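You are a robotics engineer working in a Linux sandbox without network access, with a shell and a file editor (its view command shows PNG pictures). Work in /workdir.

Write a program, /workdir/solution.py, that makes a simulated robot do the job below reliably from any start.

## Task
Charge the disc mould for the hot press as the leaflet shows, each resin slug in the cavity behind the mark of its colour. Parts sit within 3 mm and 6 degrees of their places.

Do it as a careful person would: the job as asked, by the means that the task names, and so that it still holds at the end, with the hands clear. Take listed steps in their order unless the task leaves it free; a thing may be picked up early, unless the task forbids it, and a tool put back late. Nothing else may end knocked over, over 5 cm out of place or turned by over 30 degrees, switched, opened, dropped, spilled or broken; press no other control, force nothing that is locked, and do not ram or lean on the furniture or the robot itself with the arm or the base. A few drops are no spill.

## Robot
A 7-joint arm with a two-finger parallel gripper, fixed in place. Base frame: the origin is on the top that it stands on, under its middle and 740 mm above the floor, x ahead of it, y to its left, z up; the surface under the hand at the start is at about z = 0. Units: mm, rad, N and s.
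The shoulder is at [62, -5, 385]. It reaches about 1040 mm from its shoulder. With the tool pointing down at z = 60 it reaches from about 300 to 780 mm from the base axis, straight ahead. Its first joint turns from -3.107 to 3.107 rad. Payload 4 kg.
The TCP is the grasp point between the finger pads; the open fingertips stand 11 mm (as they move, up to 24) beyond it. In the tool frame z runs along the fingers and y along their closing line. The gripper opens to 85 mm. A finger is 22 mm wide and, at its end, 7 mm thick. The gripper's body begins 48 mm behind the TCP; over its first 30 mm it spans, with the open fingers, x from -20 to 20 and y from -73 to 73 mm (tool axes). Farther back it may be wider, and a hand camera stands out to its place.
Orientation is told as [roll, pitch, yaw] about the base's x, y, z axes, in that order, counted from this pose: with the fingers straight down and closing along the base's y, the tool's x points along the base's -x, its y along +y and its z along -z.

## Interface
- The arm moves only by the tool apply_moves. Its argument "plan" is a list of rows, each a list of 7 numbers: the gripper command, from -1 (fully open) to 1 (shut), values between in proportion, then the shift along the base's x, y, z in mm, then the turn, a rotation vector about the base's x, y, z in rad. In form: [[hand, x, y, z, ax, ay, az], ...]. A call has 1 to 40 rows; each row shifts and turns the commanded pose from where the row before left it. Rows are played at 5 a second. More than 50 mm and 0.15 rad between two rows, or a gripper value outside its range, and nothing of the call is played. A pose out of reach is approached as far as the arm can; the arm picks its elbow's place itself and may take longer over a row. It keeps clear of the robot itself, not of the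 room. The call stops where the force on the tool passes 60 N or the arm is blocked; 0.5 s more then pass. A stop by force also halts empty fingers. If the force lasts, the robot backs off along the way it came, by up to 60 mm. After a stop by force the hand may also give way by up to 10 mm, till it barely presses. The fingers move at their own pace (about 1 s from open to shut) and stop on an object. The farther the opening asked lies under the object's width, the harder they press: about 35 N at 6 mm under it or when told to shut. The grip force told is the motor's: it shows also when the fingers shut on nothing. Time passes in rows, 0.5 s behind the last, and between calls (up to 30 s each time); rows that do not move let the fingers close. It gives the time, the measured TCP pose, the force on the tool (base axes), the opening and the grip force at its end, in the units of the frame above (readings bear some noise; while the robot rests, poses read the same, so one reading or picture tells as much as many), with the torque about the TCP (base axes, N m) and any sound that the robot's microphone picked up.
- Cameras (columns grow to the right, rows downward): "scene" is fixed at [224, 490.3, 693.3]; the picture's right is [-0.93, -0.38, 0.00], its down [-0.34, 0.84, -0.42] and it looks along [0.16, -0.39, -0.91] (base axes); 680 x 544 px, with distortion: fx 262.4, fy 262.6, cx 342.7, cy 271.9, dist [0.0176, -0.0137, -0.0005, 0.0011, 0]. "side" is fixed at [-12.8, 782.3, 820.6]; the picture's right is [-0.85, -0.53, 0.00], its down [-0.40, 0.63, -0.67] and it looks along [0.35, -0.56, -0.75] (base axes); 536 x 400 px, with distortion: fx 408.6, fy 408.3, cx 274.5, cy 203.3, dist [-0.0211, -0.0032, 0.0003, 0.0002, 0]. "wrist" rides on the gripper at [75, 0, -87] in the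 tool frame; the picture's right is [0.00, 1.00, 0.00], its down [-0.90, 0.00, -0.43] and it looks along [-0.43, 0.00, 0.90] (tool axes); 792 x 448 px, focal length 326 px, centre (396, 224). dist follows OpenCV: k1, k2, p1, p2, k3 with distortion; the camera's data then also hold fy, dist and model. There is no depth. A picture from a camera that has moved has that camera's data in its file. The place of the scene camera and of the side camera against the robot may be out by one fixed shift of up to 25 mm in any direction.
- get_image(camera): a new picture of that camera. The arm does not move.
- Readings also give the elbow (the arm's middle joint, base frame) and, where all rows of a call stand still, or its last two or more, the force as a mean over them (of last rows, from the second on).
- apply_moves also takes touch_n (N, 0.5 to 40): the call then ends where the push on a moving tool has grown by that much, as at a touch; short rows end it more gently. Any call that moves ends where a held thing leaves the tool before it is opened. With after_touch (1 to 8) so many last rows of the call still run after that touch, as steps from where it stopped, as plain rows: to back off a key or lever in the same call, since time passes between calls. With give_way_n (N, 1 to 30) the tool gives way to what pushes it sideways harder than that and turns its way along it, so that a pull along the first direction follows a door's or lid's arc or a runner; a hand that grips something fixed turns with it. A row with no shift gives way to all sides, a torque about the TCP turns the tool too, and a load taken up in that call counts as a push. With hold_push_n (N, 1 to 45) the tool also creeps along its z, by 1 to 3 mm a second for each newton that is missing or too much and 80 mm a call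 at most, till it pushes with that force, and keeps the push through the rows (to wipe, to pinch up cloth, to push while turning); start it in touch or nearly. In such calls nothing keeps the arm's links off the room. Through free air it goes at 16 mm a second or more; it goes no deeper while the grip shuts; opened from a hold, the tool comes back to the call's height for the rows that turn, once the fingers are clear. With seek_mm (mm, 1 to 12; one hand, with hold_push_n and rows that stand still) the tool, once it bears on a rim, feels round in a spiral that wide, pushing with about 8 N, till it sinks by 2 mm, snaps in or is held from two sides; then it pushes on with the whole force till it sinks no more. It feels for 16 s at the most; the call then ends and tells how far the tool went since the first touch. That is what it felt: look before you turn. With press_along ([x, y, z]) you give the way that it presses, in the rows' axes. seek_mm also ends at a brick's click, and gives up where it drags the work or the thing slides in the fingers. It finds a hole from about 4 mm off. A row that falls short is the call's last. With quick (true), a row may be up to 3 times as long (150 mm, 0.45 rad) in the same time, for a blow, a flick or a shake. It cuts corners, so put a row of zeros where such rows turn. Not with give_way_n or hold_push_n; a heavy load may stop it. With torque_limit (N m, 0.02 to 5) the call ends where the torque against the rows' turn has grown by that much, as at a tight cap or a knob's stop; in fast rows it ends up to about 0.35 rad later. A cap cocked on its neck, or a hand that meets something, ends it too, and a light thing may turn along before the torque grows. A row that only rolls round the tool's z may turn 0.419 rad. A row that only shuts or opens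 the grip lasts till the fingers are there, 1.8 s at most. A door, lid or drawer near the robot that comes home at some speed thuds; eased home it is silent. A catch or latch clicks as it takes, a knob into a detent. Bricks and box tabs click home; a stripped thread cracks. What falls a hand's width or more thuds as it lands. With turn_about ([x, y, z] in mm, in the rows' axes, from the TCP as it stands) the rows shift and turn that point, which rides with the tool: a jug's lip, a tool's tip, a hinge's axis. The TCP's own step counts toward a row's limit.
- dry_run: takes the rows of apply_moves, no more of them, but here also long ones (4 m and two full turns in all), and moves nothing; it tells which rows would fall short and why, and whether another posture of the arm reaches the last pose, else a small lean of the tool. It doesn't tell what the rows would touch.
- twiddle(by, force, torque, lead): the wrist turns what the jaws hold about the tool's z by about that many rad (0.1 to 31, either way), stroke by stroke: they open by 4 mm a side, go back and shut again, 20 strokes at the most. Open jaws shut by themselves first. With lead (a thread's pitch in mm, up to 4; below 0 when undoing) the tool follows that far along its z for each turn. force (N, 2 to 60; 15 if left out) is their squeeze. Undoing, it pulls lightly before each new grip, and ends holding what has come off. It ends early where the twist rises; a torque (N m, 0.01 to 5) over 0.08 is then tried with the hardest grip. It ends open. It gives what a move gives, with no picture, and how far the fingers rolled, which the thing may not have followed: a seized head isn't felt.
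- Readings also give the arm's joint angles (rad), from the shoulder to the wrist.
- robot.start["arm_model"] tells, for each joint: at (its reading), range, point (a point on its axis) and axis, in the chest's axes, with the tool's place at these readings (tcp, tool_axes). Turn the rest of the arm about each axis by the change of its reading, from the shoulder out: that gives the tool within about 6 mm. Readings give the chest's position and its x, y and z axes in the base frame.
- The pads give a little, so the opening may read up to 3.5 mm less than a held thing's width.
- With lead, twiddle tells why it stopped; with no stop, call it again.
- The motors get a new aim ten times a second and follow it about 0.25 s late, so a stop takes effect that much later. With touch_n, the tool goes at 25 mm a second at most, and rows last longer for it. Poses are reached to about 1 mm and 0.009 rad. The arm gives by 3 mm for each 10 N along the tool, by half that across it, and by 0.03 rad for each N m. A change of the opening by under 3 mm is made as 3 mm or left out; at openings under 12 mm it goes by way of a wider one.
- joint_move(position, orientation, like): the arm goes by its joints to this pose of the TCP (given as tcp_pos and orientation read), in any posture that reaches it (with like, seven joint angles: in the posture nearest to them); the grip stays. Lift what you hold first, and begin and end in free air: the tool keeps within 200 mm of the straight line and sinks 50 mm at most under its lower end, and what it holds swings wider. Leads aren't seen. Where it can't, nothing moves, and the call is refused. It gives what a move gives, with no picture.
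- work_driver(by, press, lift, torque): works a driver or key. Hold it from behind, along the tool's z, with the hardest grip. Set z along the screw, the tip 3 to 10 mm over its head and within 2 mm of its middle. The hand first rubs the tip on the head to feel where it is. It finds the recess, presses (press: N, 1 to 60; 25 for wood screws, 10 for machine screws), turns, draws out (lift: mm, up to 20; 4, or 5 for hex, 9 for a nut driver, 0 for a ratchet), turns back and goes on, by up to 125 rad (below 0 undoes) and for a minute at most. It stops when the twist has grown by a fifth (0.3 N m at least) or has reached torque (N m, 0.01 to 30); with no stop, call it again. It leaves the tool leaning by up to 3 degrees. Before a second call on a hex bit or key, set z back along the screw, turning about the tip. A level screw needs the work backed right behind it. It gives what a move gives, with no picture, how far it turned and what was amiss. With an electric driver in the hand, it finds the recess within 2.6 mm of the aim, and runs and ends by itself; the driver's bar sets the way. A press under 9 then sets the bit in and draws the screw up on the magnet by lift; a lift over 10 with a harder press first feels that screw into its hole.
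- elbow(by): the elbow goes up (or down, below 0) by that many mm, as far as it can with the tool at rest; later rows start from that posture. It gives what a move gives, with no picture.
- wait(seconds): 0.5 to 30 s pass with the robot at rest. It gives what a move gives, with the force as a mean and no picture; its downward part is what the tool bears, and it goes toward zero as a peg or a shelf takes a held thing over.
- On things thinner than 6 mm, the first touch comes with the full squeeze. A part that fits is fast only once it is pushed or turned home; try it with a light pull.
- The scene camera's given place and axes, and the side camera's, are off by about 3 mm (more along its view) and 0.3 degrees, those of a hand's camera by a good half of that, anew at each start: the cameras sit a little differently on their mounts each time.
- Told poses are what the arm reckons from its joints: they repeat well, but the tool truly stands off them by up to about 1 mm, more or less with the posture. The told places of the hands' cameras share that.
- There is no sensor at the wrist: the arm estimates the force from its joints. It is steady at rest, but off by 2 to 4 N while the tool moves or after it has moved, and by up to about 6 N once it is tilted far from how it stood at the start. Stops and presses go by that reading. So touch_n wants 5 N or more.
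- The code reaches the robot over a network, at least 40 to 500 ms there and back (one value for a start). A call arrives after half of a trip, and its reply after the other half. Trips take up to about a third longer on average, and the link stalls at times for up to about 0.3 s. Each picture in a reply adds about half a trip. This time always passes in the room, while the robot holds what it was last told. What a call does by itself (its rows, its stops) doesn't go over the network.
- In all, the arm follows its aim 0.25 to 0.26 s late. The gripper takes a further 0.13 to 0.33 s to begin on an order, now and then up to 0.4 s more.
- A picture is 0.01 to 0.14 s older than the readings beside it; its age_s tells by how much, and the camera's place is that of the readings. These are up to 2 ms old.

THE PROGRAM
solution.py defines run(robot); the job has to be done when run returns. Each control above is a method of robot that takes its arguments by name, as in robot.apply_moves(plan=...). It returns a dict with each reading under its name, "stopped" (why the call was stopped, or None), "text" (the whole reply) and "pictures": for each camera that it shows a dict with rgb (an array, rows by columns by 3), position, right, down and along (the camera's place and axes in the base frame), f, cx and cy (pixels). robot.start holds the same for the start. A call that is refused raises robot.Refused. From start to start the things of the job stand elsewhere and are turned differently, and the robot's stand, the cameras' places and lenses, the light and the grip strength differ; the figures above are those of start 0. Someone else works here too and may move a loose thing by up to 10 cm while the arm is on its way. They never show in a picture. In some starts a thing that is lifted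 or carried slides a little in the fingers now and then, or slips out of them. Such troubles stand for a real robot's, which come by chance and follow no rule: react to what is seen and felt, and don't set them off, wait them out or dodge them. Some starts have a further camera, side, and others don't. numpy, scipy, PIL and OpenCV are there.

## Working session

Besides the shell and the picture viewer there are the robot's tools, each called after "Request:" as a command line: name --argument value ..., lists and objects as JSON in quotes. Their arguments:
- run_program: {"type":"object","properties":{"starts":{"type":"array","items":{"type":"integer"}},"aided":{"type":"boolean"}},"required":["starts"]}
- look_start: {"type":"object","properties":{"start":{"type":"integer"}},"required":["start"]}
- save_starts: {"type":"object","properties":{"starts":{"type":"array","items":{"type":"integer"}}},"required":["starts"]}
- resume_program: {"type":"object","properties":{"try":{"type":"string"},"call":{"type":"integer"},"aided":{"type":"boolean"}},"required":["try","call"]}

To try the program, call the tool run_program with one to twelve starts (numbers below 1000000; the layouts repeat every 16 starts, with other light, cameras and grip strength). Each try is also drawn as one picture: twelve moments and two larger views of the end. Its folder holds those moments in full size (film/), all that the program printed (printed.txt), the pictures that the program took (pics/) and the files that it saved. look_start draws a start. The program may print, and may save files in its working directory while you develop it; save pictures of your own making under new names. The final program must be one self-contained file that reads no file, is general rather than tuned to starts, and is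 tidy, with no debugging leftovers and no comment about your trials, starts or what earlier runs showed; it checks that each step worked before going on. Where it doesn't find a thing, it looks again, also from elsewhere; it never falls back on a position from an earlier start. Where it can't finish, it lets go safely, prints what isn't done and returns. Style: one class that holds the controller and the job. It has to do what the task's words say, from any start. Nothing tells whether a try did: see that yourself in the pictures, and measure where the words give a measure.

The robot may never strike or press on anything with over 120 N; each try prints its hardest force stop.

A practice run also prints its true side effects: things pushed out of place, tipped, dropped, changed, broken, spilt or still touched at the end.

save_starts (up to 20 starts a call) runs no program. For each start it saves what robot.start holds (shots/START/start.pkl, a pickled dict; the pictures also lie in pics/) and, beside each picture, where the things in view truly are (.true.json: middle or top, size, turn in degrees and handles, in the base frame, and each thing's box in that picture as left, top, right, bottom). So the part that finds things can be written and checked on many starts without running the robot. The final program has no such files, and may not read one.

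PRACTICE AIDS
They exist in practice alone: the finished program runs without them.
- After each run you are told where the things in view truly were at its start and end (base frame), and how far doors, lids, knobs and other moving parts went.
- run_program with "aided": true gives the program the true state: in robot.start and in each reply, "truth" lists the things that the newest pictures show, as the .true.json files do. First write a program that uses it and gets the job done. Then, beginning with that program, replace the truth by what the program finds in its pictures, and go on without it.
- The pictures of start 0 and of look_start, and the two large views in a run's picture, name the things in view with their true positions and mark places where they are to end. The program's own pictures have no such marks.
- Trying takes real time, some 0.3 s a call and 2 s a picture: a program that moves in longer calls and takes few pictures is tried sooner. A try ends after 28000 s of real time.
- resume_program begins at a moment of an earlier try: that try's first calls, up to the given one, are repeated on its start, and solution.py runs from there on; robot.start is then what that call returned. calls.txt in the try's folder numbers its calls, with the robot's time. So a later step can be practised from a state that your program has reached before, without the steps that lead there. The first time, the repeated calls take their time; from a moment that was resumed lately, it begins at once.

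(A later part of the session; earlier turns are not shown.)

```bash
cd /workdir; cat dev/src/c_see.py
```

```text
    # ------------------------------------------------------------------ seeing

    @staticmethod
    def edge_field(image, faint):
        """Edge directions as doubled angles, of length near 1 for edges well above `faint`."""
        across, down = (cv2.Sobel(image, cv2.CV_32F, dx, 1 - dx, scale=1 / 8) for dx in (1, 0))
        xx, yy, xy = (cv2.transform(a * b, np.full((1, 3), 1 / 3))
                      for a, b in ((across, across), (down, down), (across, down)))
        return np.dstack([xx - yy, 2 * xy]) / (xx + yy + np.float32(faint ** 2))[..., None]

    @staticmethod
    def sample(image, pixels):
        pixels = np.asarray(pixels, np.float32)
        return cv2.remap(image, pixels[..., 0], pixels[..., 1], cv2.INTER_LINEAR)

    def make_view(self, picture, opening):
        """A picture made ready for measuring: the table scaled to white, and the hand masked out."""
        image = cv2.GaussianBlur(picture["rgb"].astype(np.float32), (0, 0), 0.8)
        pixels = image[::4, ::4].reshape(-1, 3)
        bright = pixels[np.argsort(pixels.sum(1))[int(0.7 * len(pixels)):int(0.92 * len(pixels))]]
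        image /= np.median(bright, axis=0)
        faint = max(0.008, 3.5 * np.median(np.abs(np.diff(image[::3, :, 1], axis=1))))
        told = np.eye(4)
        told[:3] = np.array([picture[key] for key in ("right", "down", "along", "position")], float).T
        view = Item(image=image, faint=faint, field=self.edge_field(image, faint), told=told, tool=self.tool,
                    f=picture["f"], centre=np.array([picture["cx"], picture["cy"]], float),
                    clear=np.zeros(image.shape[:2], np.uint8))
        view.clear[3:-3, 3:-3] = 1
        for points in self.hand(round(opening))[:9]:
            self.blank(view, view.clear, self.apply(self.tool, points), 4)
        return view

    def camera(self, view):
        return view.told @ self.mount

    def project(self, view, points):
        local = self.apply(inv(self.camera(view)), points)
        return view.f * local[..., :2] / np.maximum(local[..., 2:], 1) + view.centre

    def blank(self, view, mask, points, rim):
        """Clears the mask where the convex body of these points shows."""
        points = points[self.apply(inv(self.camera(view)), points)[:, 2] > 15]
        if len(points) > 2:
            hull = cv2.convexHull(np.rint(self.project(view, points)).astype(np.int32))
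            cv2.fillConvexPoly(mask, hull, 0)
            cv2.polylines(mask, [hull], True, 0, 2 * rim)

    def shows(self, view, points, things=None):
        """Which of these points are in the picture and not hidden."""
        seen = self.sample(view.clear, self.project(view, points)[None])[0] > 0
        things = self.present() if things is None else things
        seen[seen] = self.first_hit(self.camera(view)[:3, 3], points[seen], things, 0.6) >= 1
        return seen

    def visible_edges(self, thing, view):
        """The thing's edge samples that this view shows, with the outlines of its round walls."""
        eye = self.apply(inv(thing.pose), self.camera(view)[:3, 3])
        edges = [thing.edges]
        for (radius, low, high), side in product(thing.walls, (-1, 1)):
            if norm(eye[:2]) > radius + 0.25 * abs(eye[2]):
                angle = np.arctan2(eye[1], eye[0]) + side * np.arccos(radius / norm(eye[:2]))
                x, y = radius * np.cos(angle), radius * np.sin(angle)
                edges.append(self.line((x, y, low), (x, y, high), 3))
        edges = np.vstack(edges)
        probes = self.apply(thing.pose, edges[:, :3] + edges[:, 6:] * UP)
        return edges[self.shows(view, probes, self.present(thing) + [thing])]

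    def trace(self, pose, edges, view):
        """Edge samples in the room, their pixels, and the edges' normals in the picture."""
        points = self.apply(pose, edges[:, :3])
        pixels = self.project(view, points)
        way = self.project(view, points + 0.1 * edges[:, 3:6] @ pose[:3, :3].T) - pixels
        return points, pixels, way[:, ::-1] * (1, -1) / (norm(way, axis=1, keepdims=True) + 1e-12)

    def agreement(self, pose, edges, view, shifts):
        """For each shift, how many of the edge samples fall on a like edge of the picture."""
        points, _, normals = self.trace(pose, edges, view)
        field = self.sample(view.field, self.project(view, points + np.array(shifts)[:, None]))
        across, down = normals.T
        return field[..., 0] @ (across ** 2 - down ** 2) + field[..., 1] @ (2 * across * down)

    def evidence(self, thing, views, shifts=((0, 0, 0),)):
        """How much of the thing's outline the pictures bear out (for each shift), and out of how much."""
        total, count = np.zeros(len(shifts)), 0
        for view in views:
            edges = self.visible_edges(thing, view)
            if len(edges):
                total += self.agreement(thing.pose, edges, view, shifts)
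                count += len(edges)
        return total, count

    def match(self, thing, views):
        total, count = self.evidence(thing, views)
        return total[0] / max(count, 15)

    def misfit(self, pose, edges, view, reach):
        """Pixel distances from the model's edges to the picture's, their weights, and their
        derivatives by a shift and turn of the thing and of the camera on its mount."""
        camera = self.camera(view)
        points, pixels, normals = self.trace(pose, edges, view)
        local = self.apply(inv(camera), points)
        scale = view.f / local[:, 2:]
        span = np.maximum(reach * scale, 1.5)
        steps = np.arange(-np.ceil(span.max()) - 1, np.ceil(span.max()) + 1.1, 0.5)
        probes = pixels[:, None] + steps[:, None] * normals[:, None]
        along = (normals[:, ::-1] * (1, -1))[:, None]
        profile = sum(self.sample(view.image, probes + offset * along) for offset in (-1, 0, 1)) / 3
        slope = norm(profile[:, 2:] - profile[:, :-2], axis=2) / np.sqrt(3)
        before, peak, after = slope[:, :-2], slope[:, 1:-1], slope[:, 2:]
        merit = (peak >= before) * (peak > after) * np.sqrt(peak) * np.exp(-(steps[2:-2] / span) ** 2)
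        best = np.arange(len(edges)), merit.argmax(1)
        before, peak, after = before[best], peak[best], after[best]
        error = steps[2:-2][best[1]] + np.clip(0.25 * (after - before) / (2 * peak - before - after + 1e-9), -1, 1)
        weight = (merit[best] > 0) * peak ** 2 / (peak ** 2 + view.faint ** 2) / (1 + (2.5 * error / span[:, 0]) ** 2) ** 2
        by_local = scale * np.c_[normals, -(normals * local[:, :2]).sum(1) / local[:, 2]]
        by_shift = by_local @ camera[:3, :3].T
        return (error, weight, np.c_[by_shift, np.cross(points - pose[:3, 3], by_shift)],
                -np.c_[by_local, np.cross(local, by_local)])

    def fit(self, things, views, sway, reach=5.0, axes=np.eye(3), calibrate=False):
        """Moves the things, and if asked the camera on its mount, till the edges fit the pictures."""
        believed = [thing.pose for thing in things]
        axes = np.kron(np.eye(2), axes)
        stiffness = axes @ np.diag(np.array(sway, float) ** -2) @ axes.T
        mount_stiffness = np.diag(np.repeat([2.0, 0.004], 3) ** -2) * (1 if calibrate else 1e12)
        for step, width in enumerate(np.geomspace(reach, 1.0, 8)):
            if step % 3 == 0:
                sights = [(i, view, self.visible_edges(thing, view)) for i, thing in enumerate(things) for view in views]
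            normal = np.kron(np.eye(len(things) + 1), stiffness)
            normal[-6:, -6:] = mount_stiffness
            pull = np.concatenate([stiffness @ self.change(thing.pose, pose) for thing, pose in zip(things, believed)]
                                  + [calibrate * mount_stiffness @ self.change(self.mount, np.eye(4))])
            for view in views if calibrate else ():
                error, weight, _, by_mount = self.misfit(view.tool, self.pad_edges(), view, width)
                normal[-6:, -6:] += by_mount.T * weight @ by_mount / len(views)
                pull[-6:] += by_mount.T @ (weight * error) / len(views)
            for i, view, edges in sights:
                if len(edges):
                    error, weight, by_thing, by_mount = self.misfit(things[i].pose, edges, view, width)
                    slopes, index = np.c_[by_thing, by_mount], np.r_[6 * i:6 * i + 6, -6:0]
                    normal[np.ix_(index, index)] += slopes.T * weight @ slopes
                    pull[index] += slopes.T @ (weight * error)
            updates = np.linalg.solve(normal, pull).reshape(-1, 2, 3)
            for thing, update in zip(things, updates):
                thing.pose = self.moved(thing.pose, *update)
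            self.mount = self.mount @ self.frame(*updates[-1])

    def find_pads(self, view):
        """A first correction of the camera's place on its mount, from where the open fingers show."""
        shifts = np.array(list(product(np.arange(-7.5, 7.6, 0.75), repeat=3))) @ view.tool[:3, :3].T
        best = shifts[self.agreement(view.tool, self.pad_edges(), view, shifts).argmax()]
        self.mount = self.frame(-best @ view.told[:3, :3])

    def colour(self, points, views, things=None):
        """The middling colour of these points in the views that show them, or None."""
        seen = [self.sample(view.image, self.project(view, points)[None])[0][self.shows(view, points, things)]
                for view in views]
        return np.median(np.vstack(seen), axis=0) if sum(map(len, seen)) > 2 else None

    def own_colour(self, thing, views):
        if thing.kind in ROUND:
            spots = [(x, y, z) for x, y in product((-6, 0, 6), repeat=2) for z in (-thing.top, thing.top)]
            spots += [(x, y, 0) for x, y, *_ in self.circle(14.5, 0)[::4]]
        else:
            spots = [(x, y, thing.top) for x in range(-80, 81, 20) for y in (-20, 20)]
        return self.colour(self.apply(thing.pose, spots), views, self.present(thing) + [thing])

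    def top_view(self, views, masks, height, corner, shape):
        """The edges that the views agree on at a height, as a map of 2 mm squares."""
        squares = np.array([[2.0, 0, corner[0]], [0, 2.0, corner[1]], [0, 0, height], [0, 0, 1]])
        total, count = np.zeros((*shape[::-1], 2), np.float32), np.zeros(shape[::-1], np.float32)
        for view, mask in zip(views, masks):
            lens = np.array([[view.f, 0, view.centre[0]], [0, view.f, view.centre[1]], [0, 0, 1]])
            warp = lens @ inv(self.camera(view))[:3] @ squares
            image, valid = (cv2.warpPerspective(layer, warp, shape, flags=cv2.INTER_LINEAR | cv2.WARP_INVERSE_MAP)
                            for layer in (view.image, mask))
            depth = warp[2, 0] * np.arange(shape[0]) + warp[2, 1] * np.arange(shape[1])[:, None] + warp[2, 2]
            valid = np.float32(valid * (depth > 50) * np.clip(2.5 - depth / 300, 0, 1))
            total += self.edge_field(image, 2 * view.faint) * valid[..., None]
            count += valid
        return total / np.maximum(count, min(len(views), 1.5))[..., None]

    def candidates(self, outlines, heights, views, count):
        """The places where one of the level outlines shows best: (index of the outline, place)."""
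        masks = [view.clear.copy() for view in views]
        for (view, mask), thing in product(zip(views, masks), self.present()):
            if thing.kind in ("stand", "leaflet") + ROUND:
                for body in thing.solids:
                    between = [body.corners * share + body.corners[::-1] * (1 - share) for share in (1, 0.8, 0.6)]
                    self.blank(view, mask, self.apply(thing.pose, np.vstack(between)), 3)
            else:
                for pixel in self.trace(thing.pose, self.visible_edges(thing, view), view)[1]:
                    cv2.circle(mask, tuple(int(round(value)) for value in pixel), 3, 0, -1)
        eyes = np.array([view.told[:2, 3] for view in views])
        corner = np.maximum(eyes.min(0) - 450, (-100, -900))
        shape = tuple(int(size) for size in (np.minimum(eyes.max(0) + 450, (900, 1000)) - corner) / 2)
        half = int(np.abs(np.vstack(outlines)[:, :2]).max() / 2) + 2
        best, which = np.zeros(shape[::-1], np.float32), np.zeros(shape[::-1], int)
        for level, height in enumerate(heights):
            edges = cv2.copyMakeBorder(self.top_view(views, masks, height, corner, shape), *[half] * 4, cv2.BORDER_CONSTANT)
            for index, outline in enumerate(outlines):
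                stencil = np.zeros((2 * half + 1, 2 * half + 1, 2), np.float32)
                x, y, _, dx, dy = outline.T[:5]
                cells = np.rint(y / 2).astype(int) + half, np.rint(x / 2).astype(int) + half
                np.add.at(stencil, cells, np.c_[dy * dy - dx * dx, -2 * dx * dy] / len(outline))
                score = cv2.matchTemplate(edges, cv2.GaussianBlur(stencil, (0, 0), 0.6), cv2.TM_CCORR)
                which[score > best] = level * len(outlines) + index
                best = np.maximum(best, score)
        for _ in range(count):
            _, score, _, (column, row) = cv2.minMaxLoc(best)
            if score < 0.12:
                return
            level, index = divmod(which[row, column], len(outlines))
            yield index, np.array([corner[0] + 2 * column, corner[1] + 2 * row, heights[level]])
            cv2.circle(best, (column, row), 11, 0, -1)

    @staticmethod
    def plate_kind(colour):
        red, green, blue = colour / colour.max()
        return "block" if blue > 0.7 else "plate" if green < 0.55 else "liner"

    def find_flat(self, thing, views, heights, sway=RESTING):
        """Looks for a board or plate whose top is at one of these heights."""
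        turns = np.radians(np.arange(0, 360 if thing.kind == "bolster" else 180, 3.0))
        face = thing.edges[np.abs(thing.edges[:, 2] - thing.top) < 2]
        spins = [self.frame(turn=turn * UP) for turn in turns]
        outlines = [np.c_[self.apply(spin, face[:, :3]), self.apply(spin, face[:, 3:6])] for spin in spins]
        trial, found, best = self.model(thing.kind), None, 0.5
        for index, place in self.candidates(outlines, heights, views, 5):
            trial.pose = self.frame(place - thing.top * UP, turns[index] * UP)
            self.fit([trial], views, sway, 6)
            colour, score = self.own_colour(trial, views), self.match(trial, views)
            if thing.kind in HEIGHT and (colour is None or self.plate_kind(colour) != thing.kind):
                continue
            if score > best:
                found, best = trial.pose, score
        thing.pose = found

    def scan(self, thing, poses, shifts, views):
        """Puts the thing at that pose and shift which the pictures bear out best."""
        results = []
        for thing.pose in poses:
            total, count = self.evidence(thing, views, shifts)
            results.append((total.max() - 0.2 * count, self.moved(thing.pose, shifts[total.argmax()])))
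        thing.pose = max(results, key=lambda result: result[0])[1]

    def find_leaflet(self, views):
        """The leaflet stands behind the bolster; it only matters as something to keep clear of."""
        behind = self.bolster.pose @ self.frame((0, 230, -BOLSTER_HEIGHT))
        shifts = np.array(list(product(range(-90, 91, 4), range(-90, 91, 4), [0])))
        self.scan(self.leaflet, [self.moved(behind, 0, np.radians(turn) * UP) for turn in range(-10, 11)], shifts, views)
        self.fit([self.leaflet], views, LEVEL)

    def mark_for(self, colour):
        """The cavity whose mark is most like this colour."""
        def shade(rgb):
            return np.r_[(rgb - rgb.mean()) / (rgb.max() + 0.15), 0.3 * rgb.mean()]
        return int(np.argmin([norm(shade(colour) - shade(mark)) for mark in self.marks]))

    def looks_like(self, part, colour):
        if colour is None:
            return False
        if part.kind not in ROUND:
            return self.plate_kind(colour) == part.kind
        steel = colour.min() > 0.7 * colour.max() and colour.mean() > 0.42
        return steel if part.kind == "punch" else not steel and part.cavity in (None, self.mark_for(colour))

    def identify(self, place, views):
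        """The slug or punch, standing or lying, that explains best what shows at a place."""
        views = sorted((view for view in views if self.shows(view, place[None] + 5 * UP)[0]),
                       key=lambda view: norm(view.told[:3, 3] - place))[:4]
        shifts = np.array(list(product(np.arange(-10, 11, 2.0), np.arange(-10, 11, 2.0), [0])))
        ground = self.ground(np.array(self.circle(22, 0))[:, :3] + place)
        base = place * (1, 1, 0) + np.percentile(ground, 40) * UP
        found, best = None, -np.inf
        for kind, tilt, step, height, sway, doubt in ATTITUDES:
            trial = self.model(kind)
            poses = [self.frame(base + height * UP, np.radians(heading) * UP) @ self.frame(turn=(0, np.radians(tilt), 0))
                     for heading in range(0, 360, step)]
            self.scan(trial, poses, shifts, views)
            if sway is not ANYHOW:
                trial.pose[2, 3] = self.ground(trial.pose[:3, 3])[0] + height
            self.fit([trial], views, sway, 4)
            (total, count), colour = self.evidence(trial, views), self.own_colour(trial, views)
            middle = trial.pose[None, :3, 3]
            if (not self.looks_like(trial, colour) or self.gap(middle, self.present()) < 5
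                    or self.ground(middle)[0] > self.ground(middle, self.leaflet)[0]):
                continue
            self.note("-", kind, tilt, trial, total, count, colour)
            score = total[0] - 0.45 * count - (0 if sway is ANYHOW and np.ptp(ground) > 2 else doubt)
            if total[0] > 0.44 * max(count, 30) and score > best:
                found, best = trial, score
                found.sway, found.cavity = sway, self.mark_for(colour) if kind == "slug" else None
        return found

    @staticmethod
    def adopt(found, parts):
        """Takes what was found for the first of these parts that it could be."""
        for part in parts if found else ():
            if part.kind == found.kind and found.cavity in (None, part.cavity):
                part.pose, part.sway = found.pose, found.sway
                return

    def find_round(self, views, heights):
        """Looks for the slugs and punches whose places aren't known."""
        rings = [np.array(self.circle(WIDTH[kind] / 2, 0)) for kind in ROUND]
        for _, place in self.candidates(rings, heights, views, 20):
            lost = [part for part in self.parts if part.kind in ROUND and part.pose is None]
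            if not lost:
                return
            if any(thing.kind in ROUND and norm(thing.pose[:2, 3] - place[:2]) < 25 for thing in self.present()):
                continue
            self.adopt(self.identify(place, views), lost)

    def read_marks(self, views):
        spots = np.array([(x, MARKS_ROW + y, 0) for x in (-7, 0, 7) for y in (-2, 2)], float)
        marks = [self.colour(self.apply(self.bolster.pose, spots + (x, 0, 0)), views) for x in CAVITIES]
        return [] if any(mark is None for mark in marks) else marks
```

```bash
cd /workdir; cat dev/src/d_move.py dev/src/e_plan.py
```

```text
    # ------------------------------------------------------------------ moving

    def take(self, reply):
        """Takes over the readings of a reply."""
        self.reply = reply
        self.tool = self.frame(reply["tcp_pos"])
        self.tool[:3, :3] = Rotation.from_euler("xyz", reply["orientation"]).as_matrix() @ TOOL_DOWN
        if self.held:
            self.held.pose = self.tool @ self.grasp

    def rows(self, poses, step, turn):
        rows, start = [], self.aim
        for pose in poses:
            change = self.change(start, pose)
            count = int(max(norm(change[:3]) / step, norm(change[3:]) / turn)) + 1
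            rows += [[self.command, *(change / count).tolist()]] * count
            start = pose
        return rows

    def move(self, poses, step=30.0, **options):
        """Goes straight from pose to pose; tells whether it got to the last one."""
        rows = self.rows(poses, step, 0.12)
        for first in range(0, len(rows), 40):
            self.take(self.robot.apply_moves(plan=rows[first:first + 40], **options))
            if self.reply["stopped"]:
                self.aim = self.tool
                self.note("stopped", self.reply["stopped"], self.reply["tcp_pos"], self.reply["ft_force"])
                return False
        miss = self.change(poses[-1], self.tool)
        arrived = norm(miss[:3]) < 8 and norm(miss[3:]) < 0.05
        self.aim = poses[-1] if arrived else self.tool
        if not arrived: self.note("missed", miss, self.reply["joint angles"])
        return arrived

    def rise(self, height, **options):
        return self.move([self.moved(self.aim, height * UP)], 15, **options)

    def open_to(self, opening):
        self.command = float(np.clip(1 - opening / 42.5, -1, 1))
        self.take(self.robot.apply_moves(plan=[[self.command, 0, 0, 0, 0, 0, 0]] * 2))

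    def settle(self):
        """Lets the arm come to rest, and draws the sum of the rows towards where it does rest."""
        self.take(self.robot.wait(seconds=0.5))
        self.aim = self.moved(self.aim, *(0.6 * self.change(self.aim, self.tool)).reshape(2, 3))

    def look(self):
        self.settle()
        return self.make_view(self.robot.get_image(camera="wrist")["pictures"]["wrist"], self.reply["grip_width"])

    def posture(self, pose):
        """A tool pose as the arm feels it: the wrist's bearing and radius, the TCP's height,
        the tool's lean (sideways, outward), and its roll away from camera-outward."""
        wrist = pose[:3, 3] - HAND_LENGTH * pose[:3, 2] - self.shoulder
        bearing = np.arctan2(wrist[1], wrist[0])
        axes = self.frame(turn=-bearing * UP)[:3, :3] @ pose[:3, :3] @ CAMERA_OUTWARD
        lean = np.array([-axes[1, 2], axes[0, 2]])
        lean *= np.arctan2(norm(lean), axes[2, 2]) / (norm(lean) + 1e-12)
        roll = np.arctan2(axes[1, 0] - axes[0, 1], axes[0, 0] + axes[1, 1])
        return np.array([bearing, norm(wrist[:2]), pose[2, 3], *lean, roll])

    def pose_at(self, posture):
        bearing, radius, height, side, outward, roll = posture
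        pose = self.frame(turn=bearing * UP) @ self.frame((radius, 0, 0), (side, outward, 0)) @ self.frame(turn=roll * UP)
        pose[:3, :3] = pose[:3, :3] @ CAMERA_OUTWARD
        pose[:2, 3] += self.shoulder[:2] + HAND_LENGTH * pose[:2, 2]
        pose[2, 3] = height
        return pose

    def joints(self, pose):
        """Roughly the joint angles that reach a pose with the elbow up; None out of reach."""
        bearing, radius = self.posture(pose)[:2]
        rise = pose[2, 3] - HAND_LENGTH * pose[2, 2] - self.shoulder[2]
        span = np.hypot(radius, rise)
        if not WRIST_RANGE[0] - 8 < span < WRIST_RANGE[1] + 8:
            return None
        shoulder = np.arctan2(radius, rise) - np.arccos((UPPER_ARM ** 2 + span ** 2 - FOREARM ** 2) / (2 * UPPER_ARM * span))
        elbow = np.arccos((span ** 2 - UPPER_ARM ** 2 - FOREARM ** 2) / (2 * UPPER_ARM * FOREARM))
        forearm = self.frame(turn=bearing * UP) @ self.frame(turn=(0, shoulder + elbow - np.pi, 0))
        axes = forearm[:3, :3].T @ pose[:3, :3] @ CAMERA_OUTWARD
        swivel = np.arctan(axes[1, 2] / (axes[0, 2] + 1e-9))
        bend = np.arctan2(axes[0, 2] * np.cos(swivel) + axes[1, 2] * np.sin(swivel), axes[2, 2])
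        twist = np.arctan2(axes[1, 0] - axes[0, 1], axes[0, 0] + axes[1, 1])
        return np.array([bearing, shoulder, 0, elbow, swivel, bend, twist - swivel])

    def strain(self, pose):
        """How awkward a pose is for the arm; infinite where it can't be held."""
        _, radius, _, side, outward, roll = self.posture(pose)
        lean = np.hypot(side, outward)
        span = np.hypot(radius, pose[2, 3] - HAND_LENGTH * pose[2, 2] - self.shoulder[2])
        if lean > 1.0 or abs(roll) > 2.6 or not WRIST_RANGE[0] < span < WRIST_RANGE[1]:
            return np.inf
        joints = self.joints(pose)
        if abs(joints[5]) > 1.9:
            return np.inf
        cramp = max(0, WRIST_RANGE[0] + 20 - span, span + 25 - WRIST_RANGE[1])
        return 0.3 * roll ** 2 + 2 * lean + cramp / 12 + 2 * max(0, abs(joints[6]) - 2.4) * min(1, 4 * abs(joints[5]))

    def clearance(self, pose, opening, things, load=None):
        """The room that the hand, and the points that it carries, have at a pose."""
        points = self.apply(pose, np.vstack(self.hand(round(opening)) + ([] if load is None else [load])))
        return self.gap(points, things, min(30, points[:, 2].min()))

    def route(self, start, end, opening, part=None, grasp=None):
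        """Poses that swing the tool round the arm's axis from start to end, as low as is safe."""
        def safe(pose):
            away = [norm(self.change(stop, pose) * (1, 1, 0, 100, 100, 100)) for stop in (start, end)]
            rising = away[0] < 1 and pose[2, 3] > start[2, 3]
            return self.joints(pose) is not None and (
                rising or self.clearance(pose, opening, things, load) > min(12, 0.5 + min(away) / 4))

        things, load = self.present(part), part and self.apply(grasp, part.skin)
        first, last = self.posture(start), self.posture(end)
        for height, radius in ((0, 999), (150, 999), (200, 999), (200, 450), (270, 450), (370, 400)):
            lifted = [np.r_[ends[:2], max(ends[2], min(height, 200)), ends[3:]] for ends in (first, last)]
            inner = [np.r_[ends[0], min(ends[1], radius), max(ends[2], height), ends[3:]] for ends in lifted]
            corners, path = [first, lifted[0], inner[0], inner[1], lifted[1], last], []
            for a, b in zip(corners, corners[1:]):
                count = 2 * int(np.ceil(norm((b - a) * (max(a[1], b[1]), 1, 1, 300, 300, 220)) / 40 - 1e-6))
                path += [self.pose_at(a + (b - a) * (i + 1) / count) for i in range(count)]
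            if all(map(safe, path)):
                return path[1::2] or [end]
        return None

    def feasible(self, legs):
        """Asks the robot whether it could follow these legs from where it stands."""
        stride = sum(map(len, legs)) // (36 - len(legs)) + 1
        poses = [pose for leg in legs for pose in leg[::-stride][::-1]]
        try:
            text = self.robot.dry_run(plan=self.rows(poses, 4000, 7))["text"]
        except self.robot.Refused as why:
            self.note("dry refused", why)
            return False
        if "short" in text: self.note("dry", text[:260])
        return "short" not in text

    def swing(self, pose):
        """Goes by the joints to a pose, ending with the elbow up."""
        joints = self.joints(pose)
        if joints is None:
            return False
        try:
            self.take(self.robot.joint_move(
                position=pose[:3, 3].tolist(), like=np.clip(joints, -3, 3).tolist(),
                orientation=Rotation.from_matrix(pose[:3, :3] @ TOOL_DOWN).as_euler("xyz").tolist()))
        except self.robot.Refused as why:
            self.note("swing refused", why)
            return False
        self.aim = self.tool if self.reply["stopped"] else pose
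        self.note("swing", joints, self.reply["joint angles"], self.reply["stopped"])
        return not self.reply["stopped"]

    def unwind(self):
        """Puts the elbow back up and the wrist straight where they have wandered off."""
        joints, wanted = np.array(self.reply["joint angles"]), self.joints(self.aim)
        if wanted is not None and (abs(joints[2]) > 0.45 or abs(joints[4] - wanted[4]) > 1.5):
            self.note("unwind", joints)
            self.swing(self.aim)

    def travel(self, end):
        opening = max(self.reply["grip_width"], 42.5 * (1 - self.command))
        path = self.route(self.aim, end, opening, self.held, self.grasp)
        if path is None: self.note("no route")
        return path is not None and self.move(path, 25 if self.held else 45)

    def viewpoint(self, place, aside, distance):
        """A tool pose from which the camera sees a place from one side, or None."""
        bearing = np.arctan2(*(place - self.shoulder)[1::-1])
        for extra, lean in product((0, 50, 110), (0, 0.15, -0.15, 0.3, -0.3, 0.45, -0.45, 0.6)):
            axes = self.frame(turn=bearing * UP)[:3, :3] @ self.frame(turn=(0, lean, 0))[:3, :3] @ CAMERA_OUTWARD
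            pose = self.frame(place + axes @ (0, aside, -distance - extra))
            pose[:3, :3] = axes
            if self.strain(pose) < 2.2 and self.clearance(pose, 85, self.present()) > 25:
                return pose
        return None

    def inspect(self, place, distance=130.0):
        """Close pictures of a place from two sides."""
        poses = [self.viewpoint(place, aside, distance) for aside in (-55, 55)]
        poses = sorted((pose for pose in poses if pose is not None), key=lambda pose: norm(pose[:3, 3] - self.aim[:3, 3]))
        views, self.command = [], -1.0
        for pose in poses:
            if self.travel(pose):
                self.unwind()
                views.append(self.look())
        return views

    def survey(self, height=0.0):
        """Pictures of the whole top, taken from above everything that stands on it."""
        poses = [self.frame(np.add(place, height * UP), np.radians(heading) * UP) @ self.frame(turn=(0, np.radians(tilt), 0))
                 for place, heading, tilt in SURVEY]
        for pose in poses:
            pose[:3, :3] = pose[:3, :3] @ TOOL_DOWN
        self.command = -1.0
        if self.leaflet.pose is None:
            self.rise(max(0, 370 - self.aim[2, 3]))
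            self.swing(poses[0])
            self.find_pads(self.look())
        else:
            self.travel(poses[0])
            self.unwind()
        views = []
        for pose in poses:
            self.move([pose], 45)
            views.append(self.look())
        return views

    # ------------------------------------------------------------------ choosing grips

    def seat(self, part):
        """Where a part belongs in the mould."""
        if part.kind in ROUND:
            height = SEAT[part.kind] - SEAT["block"] - self.block.top + part.top
            return self.block.pose @ self.frame((CAVITIES[part.cavity], 0, height))
        return self.bolster.pose @ self.frame((0, 0, SEAT[part.kind] + part.top))

    def grips(self, part, final):
        """The ways to hold a part across its y axis: (cost, the tool's pose in the part's axes)."""
        def grip(anchor, tilt, depth):
            pose = self.frame(anchor, (0, tilt, 0))
            pose[:3, :3] = pose[:3, :3] @ TOOL_DOWN
            return pose @ self.frame((depth - self.fingertip(WIDTH[part.kind])) * UP)

        if part.kind in ROUND:
            for tilt in np.radians(np.arange(-24, 25, 8) if final else np.arange(-170, 181, 10)):
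                cost = 4 * abs(tilt) if final else 0.5 * abs(tilt)
                if part.kind == "punch":
                    yield cost, grip((0, 0, 10), tilt, 8) if abs(tilt) < 1.8 else grip((0, 0, -7), tilt, 5)
                elif abs(tilt) < 1.6:
                    yield 1.5 * cost, grip((0, 0, 4), tilt, max(5.5 - 10 * abs(np.sin(tilt)), 1 if final else 5))
            return
        offsets, per_mm, dips = {"liner": ((30, 50, 62, 75), 0.05, (10, 6.5, 2)), "block": ((15, 30), 0.15, (20, 13)),
                                 "plate": ((15, 30, 45), 0.12, (16, 8))}[part.kind]
        for offset, tilt, (rank, dip) in product((0, *offsets, *np.negative(offsets)),
                                                 np.radians(np.arange(-40, 41, 8)), enumerate(dips)):
            depth = (dip - 11 * abs(np.sin(tilt))) / np.cos(tilt)
            if dip > 13 * abs(np.sin(tilt)):
                yield per_mm * abs(offset) + 2 * abs(tilt) + 4 * rank, grip((offset, 0, part.top), tilt, depth)

    def spins(self, part, pose):
        """The poses that a part at this pose can't be told from, the first with a level y axis."""
        if part.kind not in ROUND:
            return [pose, pose @ self.frame(turn=np.pi * UP)]
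        if part.kind == "slug" and pose[2, 2] < 0:
            pose = pose @ self.frame(turn=(np.pi, 0, 0))
        level = np.arctan2(pose[2, 1], pose[2, 0])
        return [pose @ self.frame(turn=(level + turn) * UP) for turn in np.radians(np.arange(0, 360, 15))]

    @staticmethod
    def retreat(pose):
        """The steepest way up that keeps the fingers beside what lies between them."""
        way = UP - pose[2, 1] * pose[:3, 1]
        return way / norm(way)

    def cheapest(self, poses, rate):
        """The three best of these tool poses, by the arm's strain and by what `rate` adds to it."""
        rated = []
        for strain, index in sorted((self.strain(pose), index) for index, pose in enumerate(poses)):
            if strain == np.inf or len(rated) == 3 and strain > rated[-1][0]:
                break
            cost, pose = rate(poses[index])
            if cost < np.inf:
                rated = sorted(rated + [(strain + cost, pose)], key=lambda entry: entry[0])[:3]
        return rated

    def shaft(self, pose, way, openings, things, least):
        """The cost of coming straight down to a pose: infinite with less room than `least`."""
        room = self.clearance(pose, openings[0], things)
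        for height in (0, 12, 28, 50, HOVER):
            higher = self.moved(pose, height * way)
            if room < least or self.strain(higher) == np.inf:
                return np.inf
            room = min(room, self.clearance(higher, openings[1], things))
        return 0.5 * max(0, 7 - room) if room >= least else np.inf

    def rate_pick(self, part, pose):
        if abs(pose[2, 1]) > 0.55:
            return np.inf, pose
        width = WIDTH[part.kind]
        least = -0.5 if part.kind == "liner" and pose[2, 3] < 36 else 1.5
        return 4 * abs(pose[2, 1]) + self.shaft(pose, self.retreat(pose), (width, width + 16), self.present(part), least), pose

    def letting_go(self, part, pose, final):
        """How far above a pose the hand has to let go for want of room; None if that is too high."""
        others, height = self.present(part), 0.0
        most = {"liner": 24.0, "slug": 22.5}.get(part.kind, 0.0) if final else 2.0
        while height <= most:
            room = self.clearance(self.moved(pose, height * UP), WIDTH[part.kind], others)
            if room > 0.95:
                return height
            height += max(0.5, 1 - room)
        return None

    def rate_place(self, part, pose, final):
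        height = self.letting_go(part, pose, final) if abs(pose[2, 1]) < 0.2 else None
        if height is None:
            return np.inf, pose
        width, low = WIDTH[part.kind], self.moved(pose, height * UP)
        loose = [thing for thing in self.present(part) if thing is not self.block or part.kind != "slug"]
        return 0.1 * height + self.shaft(low, UP, (width, width + 9), loose, 0.9), pose

    def above(self, part, pose, final):
        """The pose high over a place from which a held part is taken down to it."""
        return self.moved(pose, (PIN_HEIGHT + 22 - SEAT[part.kind] if final and part.kind not in ROUND else HOVER) * UP)

    def plan(self, part, goals, final):
        """The easiest grip with which the arm can take a part from where it is to one of the goals."""
        order = counter()
        queue = [(cost + 1.5 * part.tries.count((final, index)), next(order), (final, index), grip, None, None)
                 for index, (cost, grip) in enumerate(self.grips(part, final))]
        heapq.heapify(queue)
        starts, ends = self.spins(part, part.pose), [spin for goal in goals for spin in self.spins(part, goal)]
        opening, asked = WIDTH[part.kind], 0
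        while queue and asked < 25:
            cost, _, choice, grip, pick, place = heapq.heappop(queue)
            if pick is None:
                picks = self.cheapest([start @ grip for start in starts], lambda pose: self.rate_pick(part, pose))
                places = picks and self.cheapest([end @ grip for end in ends], lambda pose: self.rate_place(part, pose, final))
                for (first, pick), (second, place) in product(picks, places):
                    heapq.heappush(queue, (cost + first + second, next(order), choice, grip, pick, place))
                continue
            asked += 1
            hover, lifted = self.moved(pick, HOVER * self.retreat(pick)), self.moved(pick, HOVER * UP)
            over = self.above(part, place, final)
            low = self.moved(place, self.letting_go(part, place, final) * UP)
            legs = [self.route(self.aim, hover, opening + 16), [pick], [lifted],
                    self.route(lifted, over, opening, part, inv(grip)), [low], [over]]
            if all(legs) and self.feasible(legs):
                self.note("plan", part.kind, final, cost, grip, self.posture(pick), self.posture(place))
                return Item(choice=choice, pick=pick, place=place, goal=place @ inv(grip), final=final)
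        return None

    def rests(self, part, tilt):
        """Poses at free places near the charge board in which a round part can be put down, at a tilt."""
        board = self.bolster if self.tray.pose is None else self.tray
        others = [thing for thing in self.present(part) if thing is not self.tray]
        ring, spots = np.array(self.circle(30, 0))[::6, :3], []
        for spot in self.apply(board.pose, list(product(range(-160, 161, 40), range(-240, 241, 40), [0]))):
            heights = self.ground(np.vstack([ring + spot, spot]), part)
            spot[2] = heights.max()
            if 390 < norm((spot - self.shoulder)[:2]) < 540 and np.ptp(heights) < 1 and spot[2] < 12:
                room = self.gap(spot[None] + 12 * UP, others, 130)
                if room > 50:
                    spots.append((0.1 * norm(spot - board.pose[:3, 3]) - room, len(spots), spot))
        lean = self.frame(turn=(0, np.radians(tilt), 0))
        height = -self.apply(lean, part.corners)[:, 2].min()
        headings = np.arange(8) * np.pi / 4 if tilt % 180 else [0]
        return [self.frame(spot + height * UP, heading * UP) @ lean
                for _, _, spot in sorted(spots)[:8:2] for heading in headings]

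    def choose(self, part):
        """A plan that takes a part to its place or, failing that, to where a better grip on it can be had."""
        plan = self.plan(part, [self.seat(part)], True)
        for tilt in (0, 20, 90, 110, 180) if part.kind in ROUND else ():
            plan = plan or self.plan(part, self.rests(part, tilt), False)
        return plan
```

```bash
cd /workdir; cat dev/src/f_job.py dev/src/z_debug.py; cat dev/pic.py dev/w.sh dev/ev.sh
```

```text
    # ------------------------------------------------------------------ keeping track

    def find_mould(self):
        """Finds the mould and what stands about, and calibrates the camera on them."""
        flats = [(part, RACK_HEIGHT + HEIGHT[part.kind])
                 for part in (self.block, self.parts[-1], self.parts[0]) if not part.tries]
        flats += [(self.bolster, BOLSTER_HEIGHT), (self.tray, 8), (self.rack, 8)]
        for height in (0, 40, 80):
            views = self.survey(height)
            for thing, top in flats:
                if thing.pose is None:
                    self.find_flat(thing, views, [top], LEVEL)
                    self.fit([known for known, _ in flats if known.pose is not None], views, LEVEL, calibrate=True)
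            if self.bolster.pose is None:
                continue
            self.marks = self.marks or self.read_marks(views)
            if self.marks:
                if self.leaflet.pose is None:
                    self.find_leaflet(views)
                self.restack()
                self.search(views, (16, 24, 32, 40))
                return
        raise RuntimeError("the bolster and its marks were not found")

    def restack(self):
        """Lets the parts that are in the mould follow it."""
        for part in self.parts:
            if part.seated:
                part.pose = None if self.bolster.pose is None else self.seat(part)

    def follow_mould(self, part, views):
        """Brings the mould's pose up to date from what guides this part; tells whether it is still there."""
        guide = self.block if part.kind in ROUND else self.bolster
        before = guide.pose
        self.fit([guide], views, LEVEL, 4)
        self.note("mould", self.change(before, guide.pose), self.evidence(guide, views), guide)
        self.bolster.pose = None if self.is_gone(guide, views) else guide.pose @ inv(before) @ self.bolster.pose
        self.restack()
        return self.bolster.pose is not None

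    def is_gone(self, thing, views):
        """Whether the pictures would show the thing, and don't."""
        total, count = self.evidence(thing, views)
        return count >= 25 and total[0] < 0.3 * count

    def search(self, views, heights=(16, 24, 32, 40, 50, 62, 76)):
        """Looks in these pictures for the parts whose places aren't known."""
        for part in self.parts:
            if part.pose is None and part.kind not in ROUND:
                self.find_flat(part, views, HEIGHT[part.kind] + np.array([0, 10, 20, 32, 48, 68, 90]), ANYHOW)
                part.sway = ANYHOW
                self.note("searched", part)
        if any(part.pose is None and part.kind in ROUND for part in self.parts):
            self.find_round(views, heights)
            self.note("searched", [part for part in self.parts if part.kind in ROUND and not part.seated])

    def refresh(self, views):
        """Brings the loose parts that these pictures show up to date, and looks for those that are gone."""
        for part in self.parts:
            if part.pose is not None and not part.seated and self.evidence(part, views)[1] >= 25:
                self.fit([part], views, part.sway, 4)
                if self.is_gone(part, views):
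                    self.note("GONE", part, self.evidence(part, views))
                    part.pose = None
        self.search(views)

    def is_seated(self, part, views):
        """Whether the pictures show the part in its place in the mould."""
        seat = part.pose = self.seat(part)
        if part.kind == "slug":
            spots = self.apply(seat, list(product((-3, 0, 3), (-3, 0, 3), [part.top])))
            colour = self.colour(spots, views, self.present(part, self.block, self.parts[0]))
            self.note("seated?", part, colour)
            return self.looks_like(part, colour)
        self.fit([part], views, (3, 3, 3, 0.02, 0.02, 0.03), 3)
        error = self.change(seat, part.pose)
        self.note("seated?", part, error, self.match(part, views), self.own_colour(part, views))
        return (self.match(part, views) > 0.45 and norm(error[:3]) < 2.8 and norm(error[3:5]) < 0.06
                and self.looks_like(part, self.own_colour(part, views)))

    def check_seat(self, part):
        """Looks whether a part that is seen nowhere else is in its place."""
        part.pose = None
        views = self.inspect(self.seat(part)[:3, 3])
        if self.follow_mould(part, views):
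            part.seated = self.is_seated(part, views)
            part.pose = self.seat(part) if part.seated else None
            if not part.seated:
                self.search(views)

    def locate(self, part, setbacks):
        """Looks closely where the part was last seen, and everywhere if it isn't near there.
        Tells whether it has been seen well enough to be taken."""
        place, part.fell_at = part.fell_at if part.pose is None else part.pose[:3, 3], None
        if place is not None:
            views = self.inspect(place, 130 + 25 * setbacks)
            if part.kind in ROUND and part.pose is not None:
                part.pose = None
                self.adopt(self.identify(place, views), [part])
            self.refresh(views)
            self.note("located", part)
            if part.pose is not None:
                return norm((part.pose[:3, 3] - place)[:2]) < 45
        self.note("not near", part)
        self.search(self.survey(40 * setbacks))
        if part.pose is None and part.tries:
            self.check_seat(part)
        return False

    # ------------------------------------------------------------------ handling

    def holding(self):
        """Whether the part is still between the fingers."""
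        part = self.held
        if part and not -8 < self.reply["grip_width"] - WIDTH[part.kind] < 4:
            self.note("LOST", part, self.reply["grip_width"])
            place, part.pose, self.held = part.pose[:3, 3], None, None
            part.fell_at = place * (1, 1, 0) + (self.ground(place)[0] + part.top) * UP
            self.open_to(WIDTH[part.kind] + 9)
            self.rise(max(0, 130 - self.aim[2, 3]))
        return self.held is not None

    def pick(self, part, plan):
        """Takes a part up, following it by sight till the fingers are nearly round it."""
        pick, way, planned, views = plan.pick, self.retreat(plan.pick), part.pose, []
        self.command = 1 - (WIDTH[part.kind] + 16) / 42.5
        if not self.travel(self.moved(pick, HOVER * way)):
            return False
        for height in (HOVER, 36):
            self.move([self.moved(pick, height * way)], 20)
            views.append(self.look())
            self.refresh(views if not self.is_gone(part, views[-1:]) else views[-1:])
            self.note("approach", part, part.pose is not None and self.match(part, views))
            if part.pose is not None and part.kind in ROUND:
                pick = self.moved(plan.pick, part.pose[:3, 3] - planned[:3, 3])
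            elif part.pose is not None:
                pick = part.pose @ inv(planned) @ plan.pick
            if (part.pose is None or norm(self.change(plan.pick, pick) * (1, 1, 1, 60, 60, 60)) > 8
                    or self.clearance(pick, WIDTH[part.kind] + 16, self.present(part)) < -1.5):
                self.rise(HOVER - height)
                return False
        arrived = self.move([self.moved(pick, 30 * way)]) and self.move([pick], 5, touch_n=10)
        if not arrived and norm(self.tool[:3, 3] - pick[:3, 3]) > 3:
            self.move([self.moved(self.aim, HOVER * way)], 15)
            return False
        self.open_to(0)
        self.note("gripped", self.reply["grip_width"], self.reply["grip_force"], self.change(pick, self.tool), self.reply["ft_force"])
        self.held, self.grasp = part, inv(self.tool) @ part.pose
        if self.holding():
            self.rise(HOVER)
        return self.holding()

    def measure_grasp(self, view):
        """Finds how the held part lies in the fingers, where it may have slid or swung."""
        part, axes = self.held, self.tool[:3, :3]
        before = part.pose
        self.fit([part], [view], IN_HAND, 4, axes)
        if self.match(part, [view]) < 0.6:
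            self.note("poor in hand", self.match(part, [view]))
            pads = self.tool @ self.frame((self.fingertip(WIDTH[part.kind]) - 6) * UP)
            swings = [pads @ self.frame(turn=(0, swing, 0)) @ inv(pads) @ before for swing in np.arange(-0.5, 0.51, 0.05)]
            shifts = np.array(list(product(np.arange(-15, 15.1, 1.5), [0], np.arange(-6, 10.1, 1.5)))) @ axes.T
            self.scan(part, swings, shifts, [view])
            self.fit([part], [view], IN_HAND, 2, axes)
        self.note("in hand", part, (self.change(before, part.pose).reshape(2, 3) @ axes).ravel(), self.match(part, [view]))
        self.grasp = inv(self.tool) @ part.pose

    def take_aim(self, with_mould):
        """Looks at the held part and, if asked, at the mould; tells whether they are still there."""
        view = self.look() if self.holding() else None
        if not self.holding():
            return False
        self.measure_grasp(view)
        return not with_mould or self.follow_mould(self.held, [view])

    def tool_for(self, goal):
        """The tool pose that puts the held part at a goal; a round part may spin as it likes."""
        if self.held.kind in ROUND:
            spin = inv(goal) @ self.held.pose
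            goal = goal @ self.frame(turn=np.arctan2(spin[1, 0] - spin[0, 1], spin[0, 0] + spin[1, 1]) * UP)
        elif goal[:3, 0] @ self.held.pose[:3, 0] < 0:
            goal = goal @ self.frame(turn=np.pi * UP)
        return goal @ inv(self.grasp)

    def release(self):
        part, self.held = self.held, None
        self.open_to(WIDTH[part.kind] + 9)
        self.move([self.moved(self.aim, 20 * UP)], 8)
        self.rise(HOVER - 20)

    def seating(self, part):
        """The tool's pose with the held part in its place, spun as little as the room allows, or None."""
        seat = self.seat(part)
        turns = np.radians(np.arange(-45, 46, 15) if part.kind in ROUND else [0])
        poses = [seat @ self.frame(turn=turn * UP) @ inv(seat) @ self.tool_for(seat) for turn in turns]
        costs = [4 * abs(turn) + self.strain(pose) + self.rate_place(part, pose, True)[0] for turn, pose in zip(turns, poses)]
        return poses[np.argmin(costs)] if min(costs) < np.inf else None

    def peeks(self, pose):
        """Poses beside this one from which the camera sees past a held plate to the nearer pin."""
        eye = self.apply(pose, CAMERA_PLACE)
        sight = eye + pose[:3, 2] * (2 * BOLSTER_HEIGHT - eye[2]) / pose[2, 2]
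        along, across = self.bolster.pose[:3, :2].T
        shift = PINS[1] * np.sign(along @ pose[:3, 0]) - along @ (sight - self.bolster.pose[:3, 3])
        return [aside for share in (1, 0.5, 0)
                for aside in sorted((self.moved(pose, share * shift * along + side * across) for side in (-70, 70)), key=self.strain)
                if self.strain(aside) < np.inf]

    def line_up(self, part, seated, height):
        """Brings the held part to a height right over its place by sight; gives the pose that seats it, or None."""
        above = self.above(part, seated, True)
        for pose in [above] if part.kind in ROUND else self.peeks(above) + [above]:
            if self.travel(pose) or not self.holding():
                break
        if not self.take_aim(part.kind in ROUND or pose is not above):
            return None
        for _ in range(4):
            seated = self.seating(part)
            if seated is None:
                self.note("no room")
                return None
            error = self.change(self.tool, self.moved(seated, height * UP))
            self.note("align", error, self.reply["ft_force"])
            if norm(error[:2]) < 0.8 and abs(error[2]) < 1.5 and norm(error[3:]) < 0.015:
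                return seated
            if not (self.travel(self.moved(seated, height * UP)) and self.take_aim(part.kind in ROUND)):
                return None
        return self.seating(part)

    def slide(self, level, **options):
        """Takes the TCP straight up or down to a level, giving way to whatever guides the held part."""
        self.move([self.moved(self.aim, (level - self.aim[2, 3]) * UP)], 3, give_way_n=4, **options)
        self.aim = self.tool

    def insert(self, part, seated):
        """Lowers the held part onto the pins or into its cavity by feel, and lets go. Tells whether it did."""
        mouth = (SEAT["block"] + HEIGHT["block"] if part.kind in ROUND else PIN_HEIGHT) - SEAT[part.kind]
        for attempt, nudge in enumerate(NUDGES):
            seated = self.line_up(part, seated, mouth + 9)
            if seated is None:
                return False
            height, level = self.letting_go(part, seated, True), seated[2, 3]
            # The liner is too thin to stay level in the fingers if it rubs; once on the pins it slides home by itself.
            enough = mouth - 15 if part.kind == "liner" else height + 3
            self.move([self.moved(seated, self.bolster.pose[:3, :2] @ nudge + (mouth + 4) * UP)])
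            for push in (10, 14, 18):
                before = self.tool[2, 3]
                self.slide(level + (height or -3), touch_n=push)
                if not self.holding():
                    return False
                self.note("lowered", height, self.change(seated, self.tool), self.reply["ft_force"], self.reply["torque"])
                if self.tool[2, 3] < level + enough:
                    self.release()
                    return True
                if self.tool[2, 3] > before - 2:
                    break
            self.slide(level + mouth + 9)
            if not self.holding():
                return False
        return False

    def set_down(self, pose):
        """Takes the tool towards a pose, from above and by feel, and lets go when the held part stands."""
        lowest = self.apply(pose @ self.grasp, self.held.skin)[:, 2].min()
        self.travel(self.moved(pose, (HOVER - min(lowest - 10, 0)) * UP))
        if self.holding():
            self.move([self.moved(self.aim, (pose[2, 3] - 3 - self.aim[2, 3]) * UP)], 4, touch_n=7)
        if self.holding():
            self.note("set down", self.held, self.change(pose, self.tool))
            self.release()

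    # ------------------------------------------------------------------ the job

    def transfer(self, part, plan):
        """Carries a plan out; a part that won't go to its goal is put back."""
        part.tries.append(plan.choice)
        if not self.pick(part, plan):
            return
        self.taken_at = self.moved(self.aim, -HOVER * UP)
        if plan.final:
            if self.insert(part, plan.place):
                self.check_seat(part)
        elif self.travel(self.above(part, plan.place, False)) and self.take_aim(False):
            self.set_down(self.tool_for(plan.goal))
        if self.holding():
            self.note("PUT BACK", part)
            self.set_down(self.taken_at)

    def install(self, part):
        """Works on a part till it is in its place, as long as there is hope for it."""
        rounds = setbacks = 0
        while not part.seated and rounds < 16 and setbacks < 3:
            if self.bolster.pose is None:
                self.find_mould()
            seen = self.locate(part, setbacks)
            plan = self.choose(part) if seen else None
            if plan:
                self.transfer(part, plan)
            elif seen: self.note("no plan", part)
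            rounds, setbacks = rounds + 1, 0 if plan else setbacks + (seen or part.pose is None)

    def charge(self):
        try:
            for kind in NAME:
                for part in [part for part in self.parts if part.kind == kind] * 2:
                    self.install(part)
                if not all(part.seated for part in self.parts if part.kind == kind):
                    raise RuntimeError(f"a {NAME[kind]} could not be put in its place")
            print("The mould is charged.")
        except (RuntimeError, self.robot.Refused) as why:
            if self.holding():
                self.set_down(self.taken_at)
            print(f"Stopped: {why}. Not in place: " + ", ".join(NAME[part.kind] for part in self.parts if not part.seated))
        self.rise(max(0, 250 - self.aim[2, 3]))


def run(robot):
    MouldCharger(robot).charge()


def _fmt(a):
    if isinstance(a, Item):
        if a.pose is None: return a.kind + ' LOST'
        R = a.pose[:3, :3]
        return '%s%s@%s y%.1f t%.1f' % (a.kind, '' if a.cavity is None else a.cavity, _fmt(a.pose[:3, 3]), np.degrees(np.arctan2(R[1, 0], R[0, 0])), np.degrees(np.arccos(np.clip(R[2, 2], -1, 1))))
    if isinstance(a, np.ndarray) and a.shape == (4, 4):
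        return 'T%s tilt %.0f' % (_fmt(a[:3, 3]), np.degrees(np.arctan2(-a[0, 2], -a[2, 2])))
    if isinstance(a, (np.ndarray, list, tuple)): return '[' + ' '.join(_fmt(x) for x in a) + ']'
    if isinstance(a, (float, np.floating)): return '%.3f' % a if abs(a) < 0.1 else '%.2f' % a if abs(a) < 10 else '%.1f' % a
    return str(a)
_LOG = []
def _note(self, *a):
    _LOG.append('%6.1f #%d ' % (self.reply.get('clock', 0), _N[0]) + ' '.join(_fmt(x) for x in a))
MouldCharger.note = _note
_N = [0]
class _Spy:
    def __init__(self, r): self._r = r; self.start = r.start; self.Refused = r.Refused
    def __getattr__(self, k):
        f = getattr(self._r, k)
        def g(**kw):
            _N[0] += 1
            r = f(**kw)
            if 'sound' in r or 'heard' in r.get('text', ''): _LOG.append('   sound #%d %s' % (_N[0], r.get('sound') or r['text'][-150:]))
            return r
        return g
def run(robot):
    import traceback, time
    m = MouldCharger(_Spy(robot))
    try: m.charge()
    except Exception: _LOG.append(traceback.format_exc()); print(_LOG[-1][-300:])
    open('log.txt', 'w').write('\n'.join(_LOG) + '\n')
    print('clock', m.reply['clock'], 'calls', _N[0], 'cpu %.0f' % time.process_time())
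import cv2,glob,json,numpy as np
def path(run,call):
    calls=[l.split() for l in open(f'/workdir/runs/{run}/calls.txt')]
    k=sum(1 for c in calls if int(c[0])<=call and c[3]=='get_image')
    return sorted(glob.glob(f'/workdir/runs/{run}/pics/*_wrist.png'))[k]
def pic(run,call): return cv2.imread(path(run,call))
def crop(run,call,p,h=60,k=3):
    f=path(run,call); j=json.load(open(f[:-3]+'json')); im=cv2.copyMakeBorder(cv2.imread(f),*[h]*4,0)
    l=np.array([j['right'],j['down'],j['along']])@(np.array(p,float)-j['position'])
    u,v=np.clip((j['f']*l[:2]/l[2]+[j['cx'],j['cy']]).astype(int),0,(792,448))
    return cv2.resize(im[v:v+2*h,u:u+2*h],None,fx=k,fy=k,interpolation=cv2.INTER_CUBIC)
def grid(ims,n,k=1,out='/tmp/a.png'):
    ims=list(ims)+[ims[0]*0]*(-len(ims)%n)
    cv2.imwrite(out,cv2.resize(np.vstack([np.hstack(ims[i:i+n]) for i in range(0,len(ims),n)]),None,fx=k,fy=k,interpolation=cv2.INTER_AREA))
# usage: w.sh RUN_START t0 t1 [width]
grep -v " - " /workdir/runs/$1/log.txt | awk -v a=$2 -v b=$3 '$1>=a && $1<=b' | sed 's/stopped in row/row/; s/the force on the tool changed by as much as was asked; the commanded pose now lies on the row.s line, as far along as the tool got/TOUCH/; s/; the commanded pose is now the measured one//' | cut -c1-${4:-150}
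# usage: ev.sh RUN : events
for d in /workdir/runs/$1_start*; do echo "== $(basename $d)"; grep -v " - " $d/log.txt | grep -E "${2:-LOST [a-z]|GONE|poor|PUT|no [a-z]|not near|plan .* False|missed|refused|Trace|Error|File}" | sed 's/stopped in row/row/' | cut -c1-${3:-130} | head -${4:-14}; done
```

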